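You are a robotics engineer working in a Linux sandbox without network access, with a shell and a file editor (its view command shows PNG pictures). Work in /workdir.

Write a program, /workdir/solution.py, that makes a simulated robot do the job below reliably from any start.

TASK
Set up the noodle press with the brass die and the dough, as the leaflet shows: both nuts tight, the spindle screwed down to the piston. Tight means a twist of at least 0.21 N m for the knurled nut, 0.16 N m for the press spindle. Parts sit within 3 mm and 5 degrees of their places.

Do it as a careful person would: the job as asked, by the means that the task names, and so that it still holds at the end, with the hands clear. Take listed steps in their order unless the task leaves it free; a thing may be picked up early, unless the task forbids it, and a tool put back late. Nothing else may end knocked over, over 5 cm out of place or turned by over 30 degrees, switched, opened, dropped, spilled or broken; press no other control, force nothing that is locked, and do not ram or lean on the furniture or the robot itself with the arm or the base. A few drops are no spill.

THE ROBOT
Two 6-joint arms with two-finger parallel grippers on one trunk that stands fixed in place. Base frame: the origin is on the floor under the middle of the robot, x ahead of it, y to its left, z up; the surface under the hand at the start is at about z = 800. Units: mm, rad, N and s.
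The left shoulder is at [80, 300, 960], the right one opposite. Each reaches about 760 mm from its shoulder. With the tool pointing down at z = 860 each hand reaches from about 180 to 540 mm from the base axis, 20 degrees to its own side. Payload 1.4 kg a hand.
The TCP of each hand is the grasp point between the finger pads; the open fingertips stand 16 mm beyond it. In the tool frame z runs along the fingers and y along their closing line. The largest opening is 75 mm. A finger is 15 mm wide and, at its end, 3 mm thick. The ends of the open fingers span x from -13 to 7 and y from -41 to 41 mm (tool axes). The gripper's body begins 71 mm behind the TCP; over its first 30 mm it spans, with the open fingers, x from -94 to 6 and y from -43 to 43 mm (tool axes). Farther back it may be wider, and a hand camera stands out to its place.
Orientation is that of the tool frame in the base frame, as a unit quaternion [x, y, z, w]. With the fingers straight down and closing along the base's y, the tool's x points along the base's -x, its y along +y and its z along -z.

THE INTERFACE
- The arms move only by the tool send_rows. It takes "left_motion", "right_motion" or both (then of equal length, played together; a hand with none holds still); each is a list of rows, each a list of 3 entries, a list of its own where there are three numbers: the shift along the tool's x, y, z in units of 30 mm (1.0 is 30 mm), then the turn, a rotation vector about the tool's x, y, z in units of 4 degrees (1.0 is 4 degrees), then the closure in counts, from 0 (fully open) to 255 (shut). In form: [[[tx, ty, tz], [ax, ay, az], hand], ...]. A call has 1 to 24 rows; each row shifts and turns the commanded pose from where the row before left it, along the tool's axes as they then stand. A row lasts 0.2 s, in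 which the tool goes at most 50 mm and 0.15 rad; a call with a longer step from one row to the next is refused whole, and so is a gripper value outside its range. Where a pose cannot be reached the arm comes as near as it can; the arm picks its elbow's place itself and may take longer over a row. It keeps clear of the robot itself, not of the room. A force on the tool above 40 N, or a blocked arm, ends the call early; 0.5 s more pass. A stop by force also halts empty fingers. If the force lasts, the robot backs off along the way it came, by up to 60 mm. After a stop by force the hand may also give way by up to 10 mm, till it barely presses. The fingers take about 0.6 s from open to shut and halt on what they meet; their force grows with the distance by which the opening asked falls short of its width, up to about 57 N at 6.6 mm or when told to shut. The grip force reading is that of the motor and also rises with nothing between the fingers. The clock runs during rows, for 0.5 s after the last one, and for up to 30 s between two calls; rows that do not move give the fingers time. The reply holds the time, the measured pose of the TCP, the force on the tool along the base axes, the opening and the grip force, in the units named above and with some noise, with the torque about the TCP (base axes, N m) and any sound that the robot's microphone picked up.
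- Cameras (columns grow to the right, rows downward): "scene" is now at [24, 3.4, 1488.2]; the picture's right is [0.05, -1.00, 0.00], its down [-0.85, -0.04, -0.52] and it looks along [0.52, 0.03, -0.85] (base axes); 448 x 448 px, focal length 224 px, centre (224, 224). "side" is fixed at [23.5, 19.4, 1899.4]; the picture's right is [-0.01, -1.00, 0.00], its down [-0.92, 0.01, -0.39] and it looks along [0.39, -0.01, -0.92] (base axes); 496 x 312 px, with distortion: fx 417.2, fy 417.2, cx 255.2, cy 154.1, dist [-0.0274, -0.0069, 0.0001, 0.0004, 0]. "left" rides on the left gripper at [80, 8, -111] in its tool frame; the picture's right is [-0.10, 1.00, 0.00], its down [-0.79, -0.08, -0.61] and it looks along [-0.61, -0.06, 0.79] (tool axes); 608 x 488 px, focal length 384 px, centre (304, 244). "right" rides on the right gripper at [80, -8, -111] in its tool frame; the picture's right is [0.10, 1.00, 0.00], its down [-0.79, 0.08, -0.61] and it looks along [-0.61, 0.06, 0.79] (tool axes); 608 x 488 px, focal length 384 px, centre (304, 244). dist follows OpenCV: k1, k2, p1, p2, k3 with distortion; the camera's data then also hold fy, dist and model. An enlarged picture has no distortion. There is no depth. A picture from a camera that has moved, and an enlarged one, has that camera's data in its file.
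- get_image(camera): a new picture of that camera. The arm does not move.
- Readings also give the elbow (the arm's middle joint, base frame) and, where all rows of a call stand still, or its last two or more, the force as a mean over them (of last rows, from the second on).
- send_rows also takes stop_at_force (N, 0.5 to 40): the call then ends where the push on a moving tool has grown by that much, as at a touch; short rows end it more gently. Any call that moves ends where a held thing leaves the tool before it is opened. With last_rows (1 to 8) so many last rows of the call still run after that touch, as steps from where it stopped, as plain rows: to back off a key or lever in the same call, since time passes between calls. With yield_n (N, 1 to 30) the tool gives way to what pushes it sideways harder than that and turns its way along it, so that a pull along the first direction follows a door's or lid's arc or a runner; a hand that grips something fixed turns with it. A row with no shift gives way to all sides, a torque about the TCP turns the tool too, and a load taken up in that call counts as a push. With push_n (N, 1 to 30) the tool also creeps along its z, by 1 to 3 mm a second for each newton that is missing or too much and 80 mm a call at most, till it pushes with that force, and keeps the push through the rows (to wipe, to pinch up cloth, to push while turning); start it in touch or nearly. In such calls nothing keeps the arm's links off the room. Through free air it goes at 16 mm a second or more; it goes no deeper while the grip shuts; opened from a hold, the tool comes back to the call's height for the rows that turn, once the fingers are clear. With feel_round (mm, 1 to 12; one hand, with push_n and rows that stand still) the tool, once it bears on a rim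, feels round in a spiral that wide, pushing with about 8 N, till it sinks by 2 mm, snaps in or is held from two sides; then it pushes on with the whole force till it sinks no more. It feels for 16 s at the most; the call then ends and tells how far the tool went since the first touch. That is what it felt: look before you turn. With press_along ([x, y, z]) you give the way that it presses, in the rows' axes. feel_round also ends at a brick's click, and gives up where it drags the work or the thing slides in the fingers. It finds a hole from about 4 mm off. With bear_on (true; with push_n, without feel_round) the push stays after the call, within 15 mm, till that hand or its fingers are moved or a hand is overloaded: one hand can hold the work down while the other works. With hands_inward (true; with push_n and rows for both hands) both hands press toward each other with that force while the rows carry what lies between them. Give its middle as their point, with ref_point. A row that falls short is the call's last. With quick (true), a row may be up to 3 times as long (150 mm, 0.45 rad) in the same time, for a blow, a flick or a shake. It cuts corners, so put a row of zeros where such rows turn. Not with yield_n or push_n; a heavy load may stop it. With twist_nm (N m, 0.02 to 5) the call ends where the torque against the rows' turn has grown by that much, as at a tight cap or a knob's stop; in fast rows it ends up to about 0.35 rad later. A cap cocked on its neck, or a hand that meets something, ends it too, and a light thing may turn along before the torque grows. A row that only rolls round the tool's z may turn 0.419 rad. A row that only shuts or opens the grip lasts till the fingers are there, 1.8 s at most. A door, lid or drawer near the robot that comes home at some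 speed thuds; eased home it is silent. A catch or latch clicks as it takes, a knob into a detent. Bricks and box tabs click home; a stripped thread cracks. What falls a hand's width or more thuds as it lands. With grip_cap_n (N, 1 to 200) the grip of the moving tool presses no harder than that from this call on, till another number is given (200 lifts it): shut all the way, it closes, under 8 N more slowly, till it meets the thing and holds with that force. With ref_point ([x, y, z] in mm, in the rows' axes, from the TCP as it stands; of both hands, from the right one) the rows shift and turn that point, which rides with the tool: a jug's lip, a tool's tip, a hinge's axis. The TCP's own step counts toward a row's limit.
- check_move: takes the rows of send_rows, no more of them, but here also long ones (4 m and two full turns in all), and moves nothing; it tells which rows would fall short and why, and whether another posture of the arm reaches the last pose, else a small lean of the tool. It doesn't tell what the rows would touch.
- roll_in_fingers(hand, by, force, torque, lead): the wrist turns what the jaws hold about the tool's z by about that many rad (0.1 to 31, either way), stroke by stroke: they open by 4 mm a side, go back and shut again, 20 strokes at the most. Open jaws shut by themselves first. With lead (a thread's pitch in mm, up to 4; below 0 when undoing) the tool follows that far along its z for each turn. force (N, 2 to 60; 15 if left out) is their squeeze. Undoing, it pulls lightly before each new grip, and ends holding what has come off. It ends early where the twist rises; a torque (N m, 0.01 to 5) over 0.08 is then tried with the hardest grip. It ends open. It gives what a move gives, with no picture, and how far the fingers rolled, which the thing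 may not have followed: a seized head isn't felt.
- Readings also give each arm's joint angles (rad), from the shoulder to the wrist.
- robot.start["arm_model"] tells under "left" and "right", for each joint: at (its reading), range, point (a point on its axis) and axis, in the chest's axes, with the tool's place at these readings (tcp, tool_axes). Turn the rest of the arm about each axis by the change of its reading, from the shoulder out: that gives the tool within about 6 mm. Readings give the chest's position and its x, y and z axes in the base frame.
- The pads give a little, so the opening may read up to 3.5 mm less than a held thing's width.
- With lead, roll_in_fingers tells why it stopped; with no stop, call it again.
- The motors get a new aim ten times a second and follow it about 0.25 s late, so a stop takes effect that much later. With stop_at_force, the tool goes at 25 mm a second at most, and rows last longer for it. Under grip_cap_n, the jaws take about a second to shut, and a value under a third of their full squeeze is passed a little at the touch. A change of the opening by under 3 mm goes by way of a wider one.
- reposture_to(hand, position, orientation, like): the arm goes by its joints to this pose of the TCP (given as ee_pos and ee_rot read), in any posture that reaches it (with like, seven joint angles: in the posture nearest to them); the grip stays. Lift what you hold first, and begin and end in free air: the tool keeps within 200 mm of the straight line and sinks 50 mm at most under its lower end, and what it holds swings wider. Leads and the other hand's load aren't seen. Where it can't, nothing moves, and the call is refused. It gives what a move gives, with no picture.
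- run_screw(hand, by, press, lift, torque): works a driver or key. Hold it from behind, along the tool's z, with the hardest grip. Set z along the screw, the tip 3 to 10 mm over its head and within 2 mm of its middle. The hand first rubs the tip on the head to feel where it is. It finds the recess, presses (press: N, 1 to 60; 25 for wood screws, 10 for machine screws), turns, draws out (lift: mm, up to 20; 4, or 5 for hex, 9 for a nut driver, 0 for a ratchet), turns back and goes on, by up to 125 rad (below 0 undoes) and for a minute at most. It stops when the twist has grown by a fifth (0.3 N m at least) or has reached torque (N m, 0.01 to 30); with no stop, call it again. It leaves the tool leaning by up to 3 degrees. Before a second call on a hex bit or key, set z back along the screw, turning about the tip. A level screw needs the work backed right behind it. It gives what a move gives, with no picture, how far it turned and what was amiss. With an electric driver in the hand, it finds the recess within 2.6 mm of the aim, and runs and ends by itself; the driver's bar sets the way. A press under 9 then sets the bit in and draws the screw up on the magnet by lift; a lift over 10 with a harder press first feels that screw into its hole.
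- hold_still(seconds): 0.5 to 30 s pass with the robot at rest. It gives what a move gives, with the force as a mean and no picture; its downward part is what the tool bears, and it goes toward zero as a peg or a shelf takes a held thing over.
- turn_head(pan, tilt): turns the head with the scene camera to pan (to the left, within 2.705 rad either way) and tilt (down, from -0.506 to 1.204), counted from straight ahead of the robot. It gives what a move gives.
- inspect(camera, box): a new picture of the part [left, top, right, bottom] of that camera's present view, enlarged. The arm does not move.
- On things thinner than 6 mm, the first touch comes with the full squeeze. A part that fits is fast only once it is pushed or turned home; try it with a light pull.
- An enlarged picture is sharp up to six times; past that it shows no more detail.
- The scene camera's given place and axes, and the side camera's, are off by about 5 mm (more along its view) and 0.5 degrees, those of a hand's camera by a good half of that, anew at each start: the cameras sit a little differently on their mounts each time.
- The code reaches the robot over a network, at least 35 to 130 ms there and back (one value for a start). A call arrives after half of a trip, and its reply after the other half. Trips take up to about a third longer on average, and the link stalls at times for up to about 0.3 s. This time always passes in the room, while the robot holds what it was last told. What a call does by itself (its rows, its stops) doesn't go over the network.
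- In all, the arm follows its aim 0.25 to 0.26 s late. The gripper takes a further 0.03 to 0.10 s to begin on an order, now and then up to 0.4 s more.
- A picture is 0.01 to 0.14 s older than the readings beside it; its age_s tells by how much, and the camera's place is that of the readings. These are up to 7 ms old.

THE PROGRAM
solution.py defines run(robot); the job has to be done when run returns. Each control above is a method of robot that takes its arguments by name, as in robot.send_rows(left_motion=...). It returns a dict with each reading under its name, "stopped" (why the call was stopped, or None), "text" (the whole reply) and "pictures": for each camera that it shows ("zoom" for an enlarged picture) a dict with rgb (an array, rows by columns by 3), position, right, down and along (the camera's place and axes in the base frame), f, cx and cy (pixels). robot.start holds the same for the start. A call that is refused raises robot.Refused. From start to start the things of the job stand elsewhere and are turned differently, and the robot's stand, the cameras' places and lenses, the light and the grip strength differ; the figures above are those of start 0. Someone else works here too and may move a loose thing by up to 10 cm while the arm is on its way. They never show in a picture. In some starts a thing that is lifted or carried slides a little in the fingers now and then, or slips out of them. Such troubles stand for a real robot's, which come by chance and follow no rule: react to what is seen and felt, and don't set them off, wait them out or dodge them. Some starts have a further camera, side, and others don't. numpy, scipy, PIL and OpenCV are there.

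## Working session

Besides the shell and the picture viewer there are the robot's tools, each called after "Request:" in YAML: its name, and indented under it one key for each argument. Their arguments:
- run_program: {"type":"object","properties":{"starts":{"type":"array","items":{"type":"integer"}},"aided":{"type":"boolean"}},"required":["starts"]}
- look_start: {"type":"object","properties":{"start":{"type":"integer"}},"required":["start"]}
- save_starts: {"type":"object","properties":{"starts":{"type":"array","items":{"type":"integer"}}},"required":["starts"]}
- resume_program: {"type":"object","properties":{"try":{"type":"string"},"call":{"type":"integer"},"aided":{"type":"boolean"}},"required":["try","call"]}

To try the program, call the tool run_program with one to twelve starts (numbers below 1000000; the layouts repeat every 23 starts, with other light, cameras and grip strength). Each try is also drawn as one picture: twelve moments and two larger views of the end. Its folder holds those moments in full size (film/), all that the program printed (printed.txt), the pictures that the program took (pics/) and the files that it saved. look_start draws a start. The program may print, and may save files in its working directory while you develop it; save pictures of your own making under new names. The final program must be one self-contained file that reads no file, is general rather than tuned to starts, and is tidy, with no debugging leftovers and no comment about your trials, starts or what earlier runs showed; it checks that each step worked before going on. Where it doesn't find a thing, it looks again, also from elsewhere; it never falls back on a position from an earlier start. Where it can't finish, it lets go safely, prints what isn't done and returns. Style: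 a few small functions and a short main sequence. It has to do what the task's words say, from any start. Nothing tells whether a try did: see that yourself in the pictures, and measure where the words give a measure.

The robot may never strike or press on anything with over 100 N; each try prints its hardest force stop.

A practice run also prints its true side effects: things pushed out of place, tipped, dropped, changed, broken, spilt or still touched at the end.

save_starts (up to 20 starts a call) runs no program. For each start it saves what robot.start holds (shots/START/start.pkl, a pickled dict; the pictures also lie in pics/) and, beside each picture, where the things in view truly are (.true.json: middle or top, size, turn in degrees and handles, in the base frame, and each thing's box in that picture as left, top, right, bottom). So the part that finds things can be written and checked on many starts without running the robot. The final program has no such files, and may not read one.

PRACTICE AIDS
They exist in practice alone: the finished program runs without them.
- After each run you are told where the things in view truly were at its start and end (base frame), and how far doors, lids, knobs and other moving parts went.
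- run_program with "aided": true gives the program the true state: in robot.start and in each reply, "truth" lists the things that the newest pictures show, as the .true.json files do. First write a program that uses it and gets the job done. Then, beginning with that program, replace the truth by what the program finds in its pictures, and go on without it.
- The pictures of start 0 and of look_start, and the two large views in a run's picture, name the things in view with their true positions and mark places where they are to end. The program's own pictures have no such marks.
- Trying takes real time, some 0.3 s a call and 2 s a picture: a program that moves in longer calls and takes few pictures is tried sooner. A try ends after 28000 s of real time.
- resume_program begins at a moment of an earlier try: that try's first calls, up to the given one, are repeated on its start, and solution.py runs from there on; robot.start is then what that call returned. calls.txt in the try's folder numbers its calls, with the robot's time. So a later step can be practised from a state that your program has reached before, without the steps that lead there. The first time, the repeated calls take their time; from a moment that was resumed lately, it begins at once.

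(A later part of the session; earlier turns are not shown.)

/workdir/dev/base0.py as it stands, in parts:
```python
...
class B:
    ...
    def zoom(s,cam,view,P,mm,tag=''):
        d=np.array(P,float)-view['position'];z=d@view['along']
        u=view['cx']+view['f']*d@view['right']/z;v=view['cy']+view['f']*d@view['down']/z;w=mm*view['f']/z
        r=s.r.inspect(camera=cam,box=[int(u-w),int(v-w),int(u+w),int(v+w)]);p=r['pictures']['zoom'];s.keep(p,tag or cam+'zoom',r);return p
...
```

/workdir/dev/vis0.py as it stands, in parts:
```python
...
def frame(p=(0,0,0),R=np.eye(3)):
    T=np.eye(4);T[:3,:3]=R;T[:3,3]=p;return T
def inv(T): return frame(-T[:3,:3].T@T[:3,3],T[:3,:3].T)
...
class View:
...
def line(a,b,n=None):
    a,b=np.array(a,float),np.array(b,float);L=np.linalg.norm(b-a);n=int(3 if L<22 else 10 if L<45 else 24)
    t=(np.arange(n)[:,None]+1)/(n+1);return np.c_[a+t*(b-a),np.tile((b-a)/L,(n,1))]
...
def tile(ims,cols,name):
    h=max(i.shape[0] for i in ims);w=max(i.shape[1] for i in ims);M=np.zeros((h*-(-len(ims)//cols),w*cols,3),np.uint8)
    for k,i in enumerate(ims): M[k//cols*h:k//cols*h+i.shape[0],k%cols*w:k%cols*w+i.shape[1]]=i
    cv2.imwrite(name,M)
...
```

View /workdir/v/a.png

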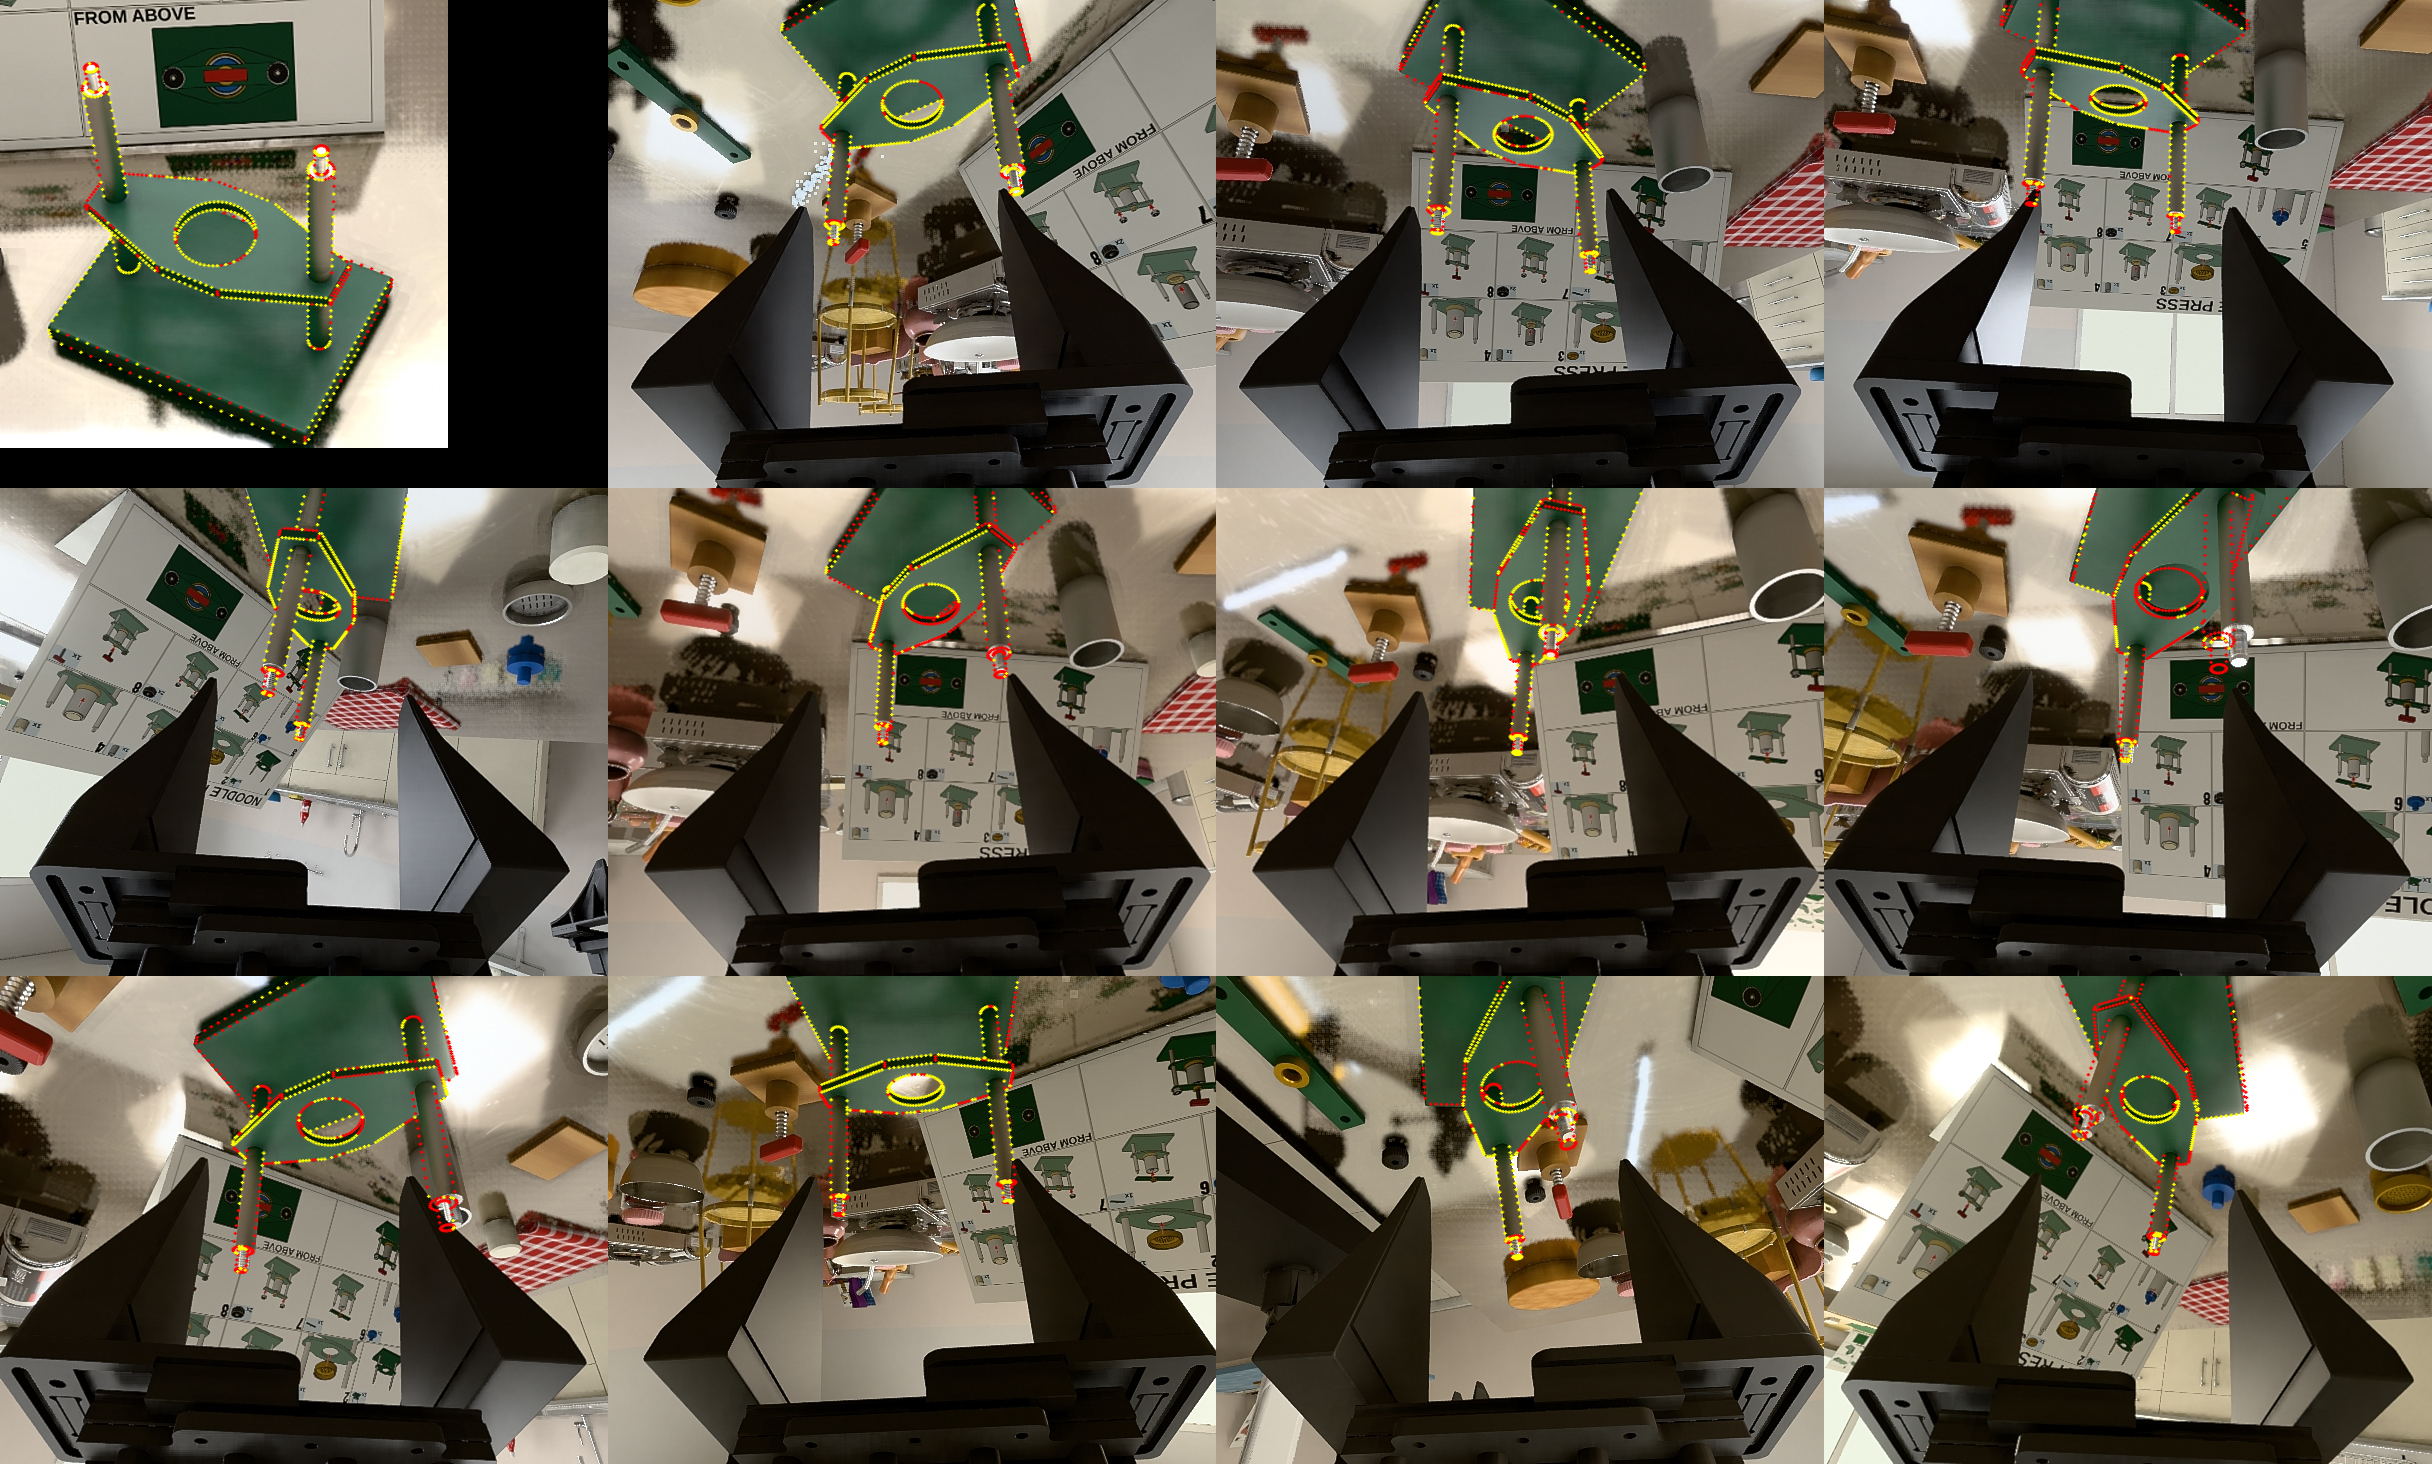

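```bash
cd /workdir/dev; python3 -c "
from vis0 import *
import glob
F=sorted(glob.glob('../runs/007_start0/pics/*zoom.png'));print([f[-12:-9] for f in F]);F.append(sorted(glob.glob('../runs/007_start0/pics/*right.png'))[-1])
ims=[cv2.resize(cv2.imread(f)[::-1,::-1],None,fx=.7,fy=.7,interpolation=cv2.INTER_AREA) for f in F]
tile(ims,4,'../v/b.png')
"
```

```text
[]
```

View /workdir/v/b.png

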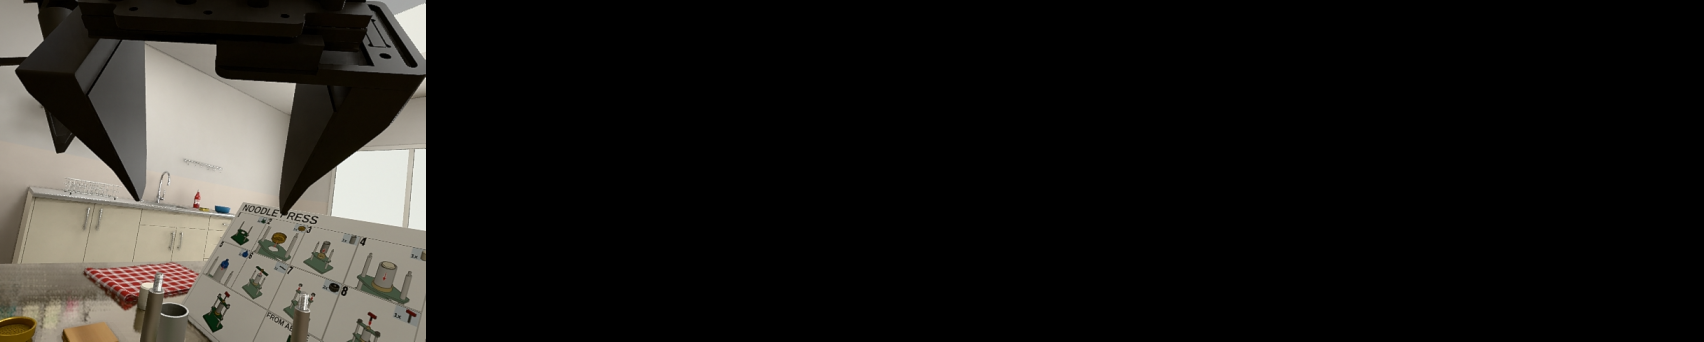

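```bash
cd /workdir/dev; python3 -c "
from vis0 import *
import glob
F=sorted(glob.glob('../runs/007_start0/pics/*t.png'))[2:16];print([f[-13:-4] for f in F])
ims=[cv2.resize(cv2.imread(f)[0:230,170:440][::-1,::-1],None,fx=1.4,fy=1.4,interpolation=cv2.INTER_CUBIC) for f in F]
tile(ims,5,'../v/b.png')
"; python3 -c "
import pickle
L=pickle.load(open('../runs/005_start0/log.pkl','rb'));print(L[6]['truth'][:2],L[1]['truth'][:1])"
```

```text
['/008_left', '/014_left', '/020_left', '/026_left', '/032_left', '/038_left', '/044_left', '/049_left', '058_right', '064_right', '070_right', '076_right', '082_right', '088_right']
[{'name': 'press stand', 'centre': [435.0, 19.0, 895.0], 'size': [180.0, 130.0, 190.0], 'yaw': 149.0, 'tilt': 0, 'foot_top_z': [800.0, 990.0]}, {'name': 'round noodle die', 'centre': [303.0, 348.0, 810.0], 'size': [60.0, 60.0, 21.0], 'yaw': 173.0, 'tilt': 0, 'foot_top_z': [800.0, 821.0]}] [{'name': 'press stand', 'centre': [435.0, 19.0, 895.0], 'size': [180.0, 130.0, 190.0], 'yaw': 149.0, 'tilt': 0, 'foot_top_z': [800.0, 990.0]}]
```

View /workdir/v/b.png

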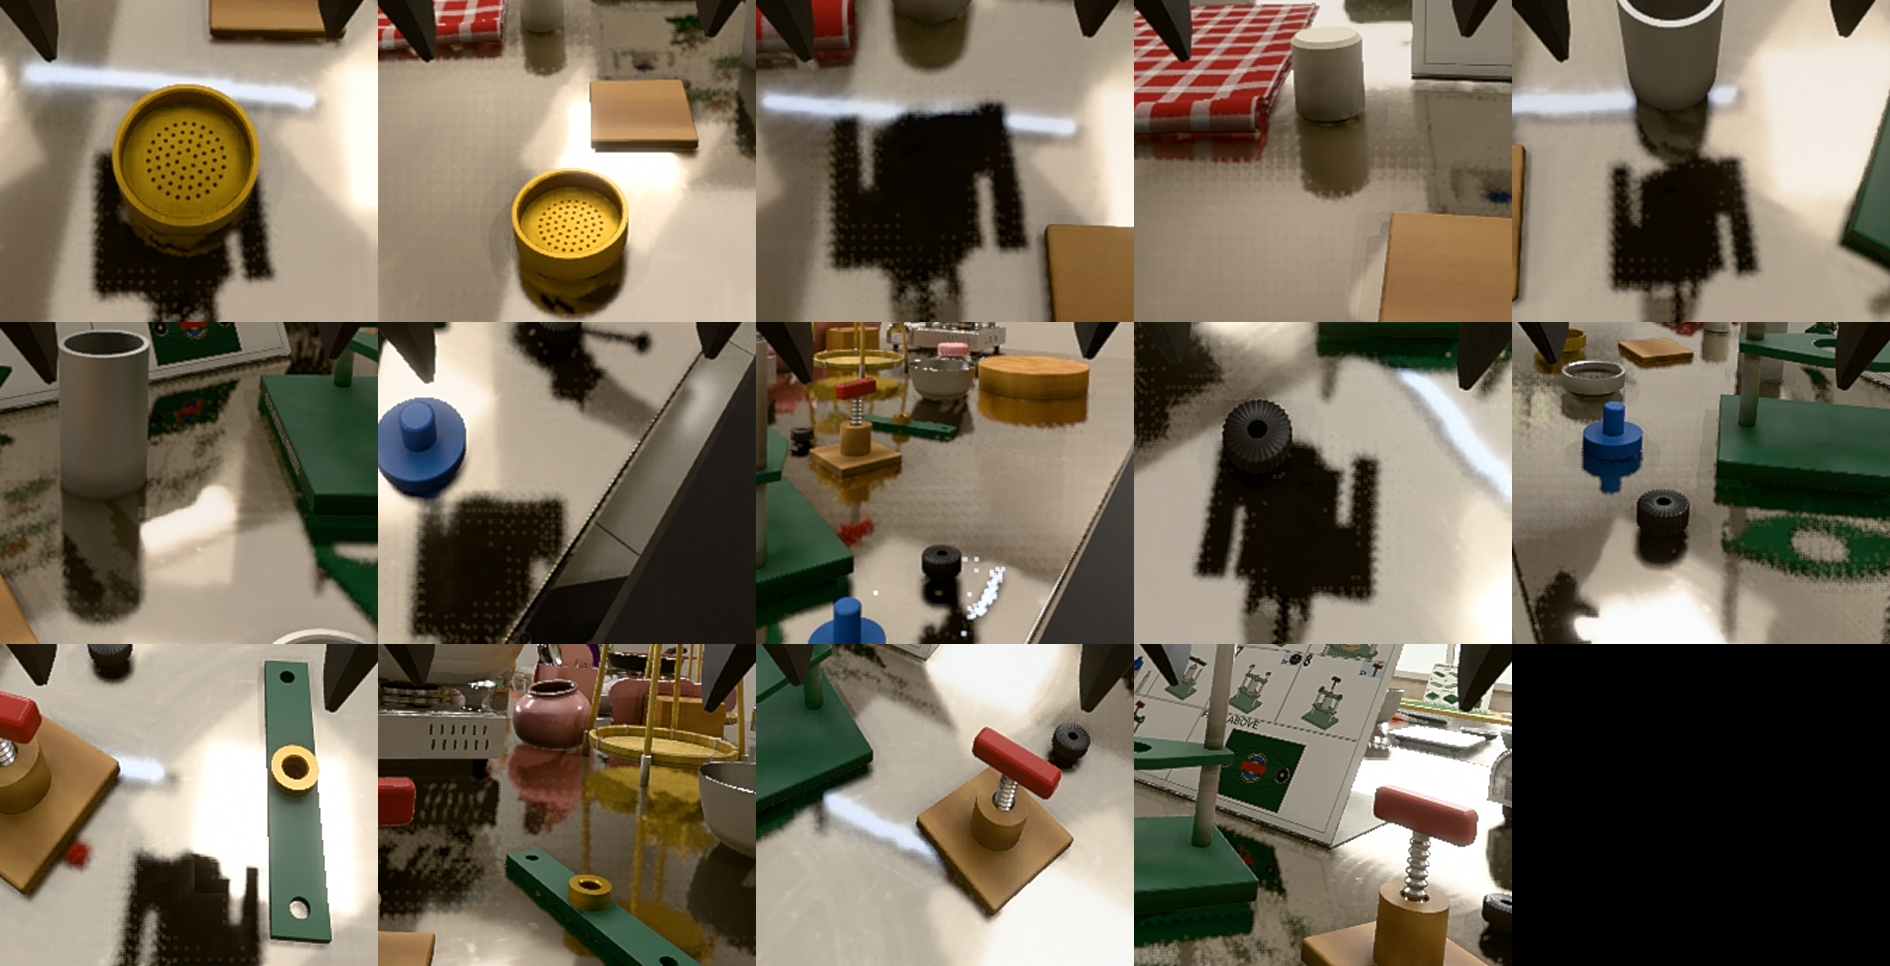

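```bash
cd /workdir/dev; python3 -c "
from vis0 import *
ims=[]
for h in ('left','right'):
    A=[pickle.load(open(f'../shots/{s}/start.pkl','rb'))['pictures'][h]['rgb'] for s in (0,)]
    im=(np.clip(A[0]/255.,0,1)**.5*255).astype(np.uint8)[160:,:,::-1];im=cv2.resize(im,None,fx=1.6,fy=1.6,interpolation=cv2.INTER_CUBIC)
    for x in range(0,608,50): cv2.line(im,(int(x*1.6),0),(int(x*1.6),8),(0,0,255));cv2.putText(im,str(x),(int(x*1.6),20),0,.4,(0,0,255))
    for y in range(200,488,50):
        cv2.putText(im,str(y),(0,int((y-160)*1.6)),0,.4,(0,0,255))
        for x in range(0,608,50): cv2.circle(im,(int(x*1.6),int((y-160)*1.6)),1,(0,0,255),-1)
    ims.append(im)
for f in ('087_zoom','080_zoom'):
    im=cv2.imread(f'../runs/004_start0/pics/{f}.png');ims.append(((im/255.)**.5*255).astype(np.uint8))
tile(ims,2,'../v/b.png')
"
```

```text
(no output)
```

View /workdir/v/b.png

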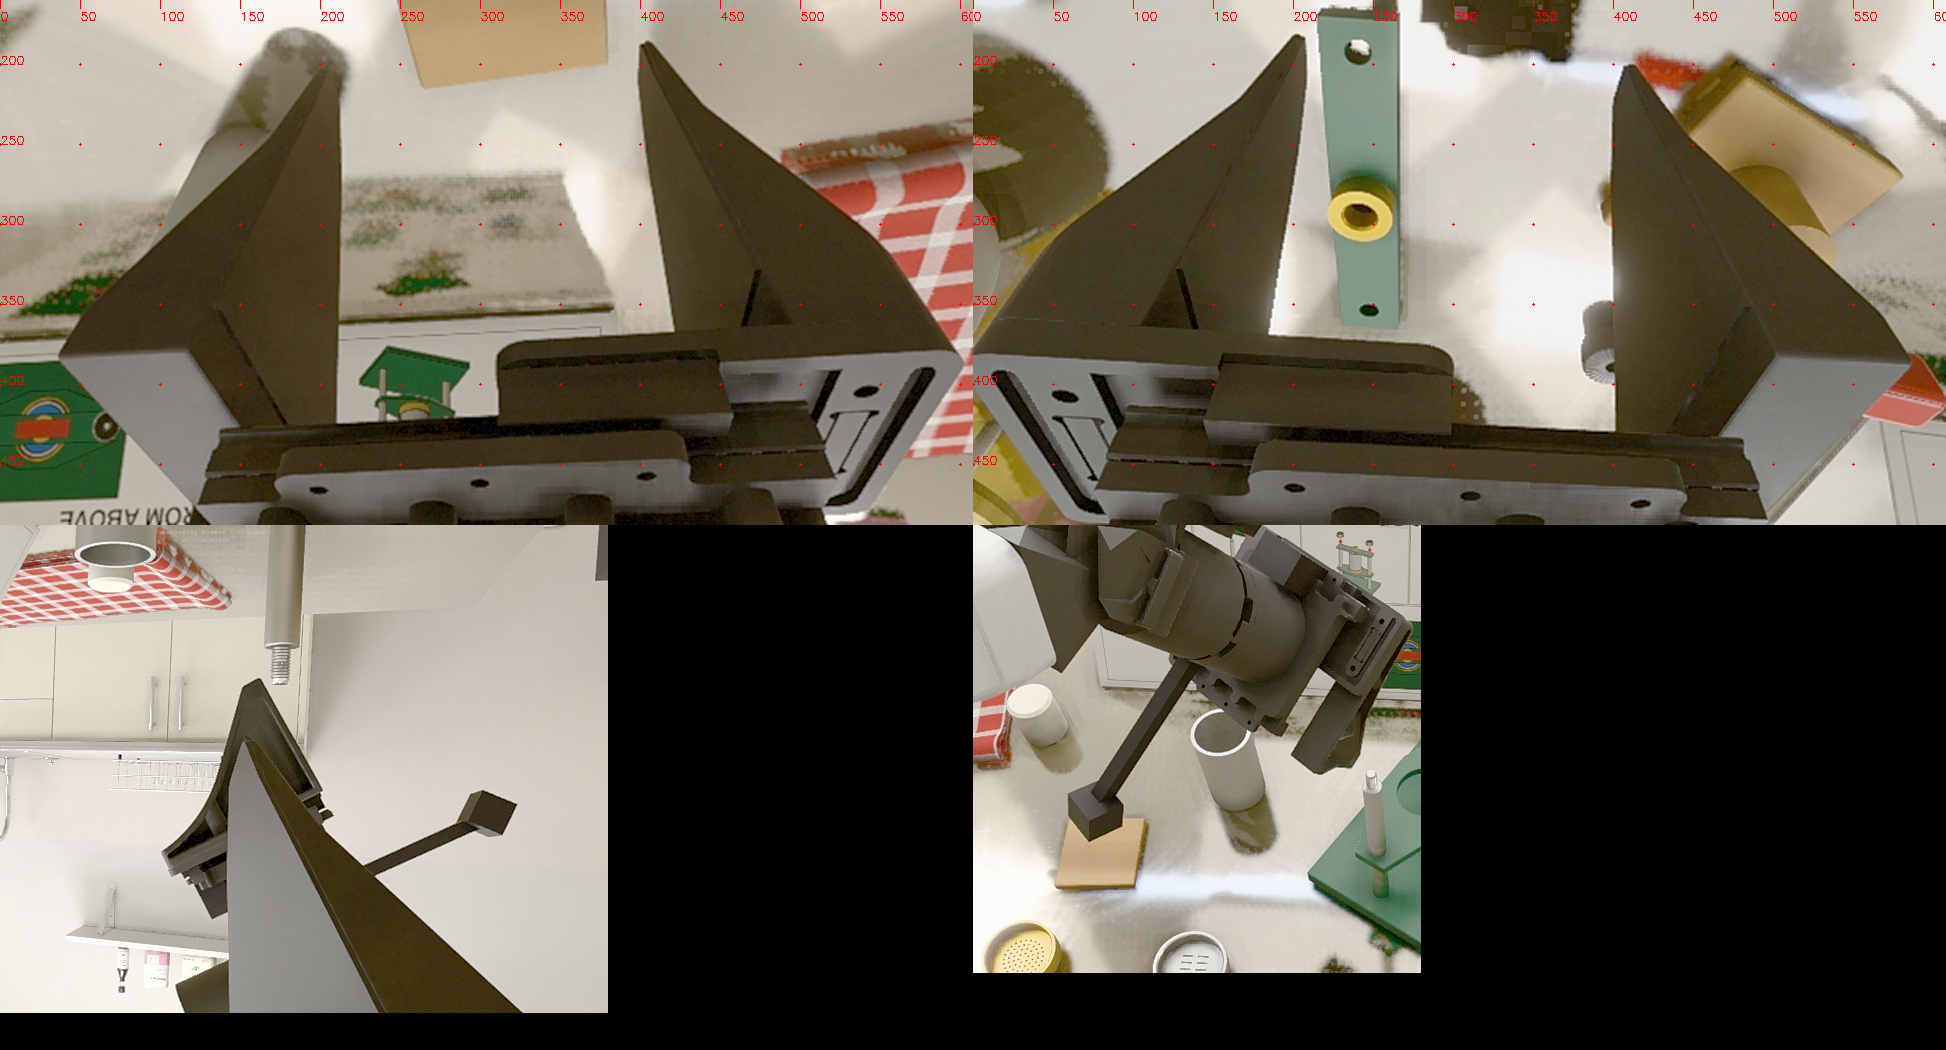

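```bash
cd /workdir/dev; cat > t4.py <<'E'
from vis0 import *
st=pickle.load(open('../shots/0/start.pkl','rb'))
M={}
for h in ('left','right'):
    Ms=[]
    for s in range(20):
        z=pickle.load(open(f'../shots/{s}/start.pkl','rb'));v=View(z['pictures'][h]);m=z['arm_model'][h]
        Ms.append(inv(frame(z[h+'_ee_pos'],Rot.from_matrix(np.array(m['tool_axes']).T).as_matrix()))@v.T)
    M[h]=np.mean(Ms,0);print(h,M[h].round(4).tolist(),np.std(Ms,0)[:3,3])
def back(h,uv,ax,val):
    d=M[h][:3,:3]@np.r_[(np.array(uv)-[303.5,243.5])/383.7,1];o=M[h][:3,3];return o+d*(val-o[ax])/d[ax]
for h,y,pts in (('left',-37.5,[(209,193),(212,215),(213,290),(210,420),(205,200),(137,350),(118,378)]),('left',37.5,[(403,187),(399,215),(408,290),(420,365),(475,328)]),
                ('right',37.5,[(411,201),(401,225),(400,290),(402,425),(485,352),(502,382)]),('right',-37.5,[(205,182),(208,210),(200,290),(186,365),(128,328)])):
    print(h,y,*[back(h,p,1,y) for p in pts])
for h,pts in (('left',[(195,205),(165,247),(62,345),(37,382),(438,225),(548,308),(598,378),(311,380),(140,430),(500,410)]),('right',[(167,222),(52,305),(452,252),(568,355),(586,387)])):
    print(h,*[back(h,p,0,4) for p in pts])
E
python3 t4.py
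```

```text
left [[-0.0974, -0.7871, -0.6091, 80.2428], [0.9952, -0.0769, -0.0598, 7.8737], [0.0003, -0.612, 0.7909, -111.8116], [0.0, 0.0, 0.0, 1.0]] [0.32 0.29 0.19]
right [[0.0975, -0.7871, -0.6091, 80.0139], [0.9952, 0.0772, 0.0595, -7.8317], [0.0001, -0.612, 0.7909, -111.3548], [0.0, 0.0, 0.0, 1.0]] [0.13 0.19 0.14]
left -37.5 [  6.14 -37.5   22.29] [ -1.86 -37.5   18.38] [-21.51 -37.5   -4.81] [-47.04 -37.5  -43.39] [  7.02 -37.5   15.48] [ 10.79 -37.5  -56.9 ] [ 13.3  -37.5  -65.78]
left 37.5 [ 6.95 37.5  12.74] [-7.73 37.5  16.19] [-27.02  37.5   -6.64] [-40.43  37.5  -30.66] [ 13.76  37.5  -58.99]
right 37.5 [12.04 37.5   6.67] [-0.21 37.5   9.11] [-16.55  37.5   -9.57] [-43.31  37.5  -46.7 ] [ 15.52  37.5  -60.63] [ 16.58  37.5  -68.45]
right -37.5 [  7.67 -37.5   15.25] [ -5.93 -37.5   17.16] [-28.63 -37.5   -4.8 ] [-39.34 -37.5  -31.12] [ 15.22 -37.5  -59.95]
left [  4.   -42.73  17.48] [  4.   -47.21  -8.79] [  4.   -63.39 -48.39] [  4.   -64.06 -59.19] [ 4.   44.75 -8.46] [  4.    61.15 -46.51] [  4.    61.66 -66.01] [  4.     2.08 -62.77] [  4.   -33.96 -72.23] [  4.    39.61 -71.77]
right [  4.   -45.71  -6.76] [  4.   -63.04 -45.47] [  4.    49.81 -10.99] [  4.    67.93 -50.87] [  4.    67.22 -59.98]
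```

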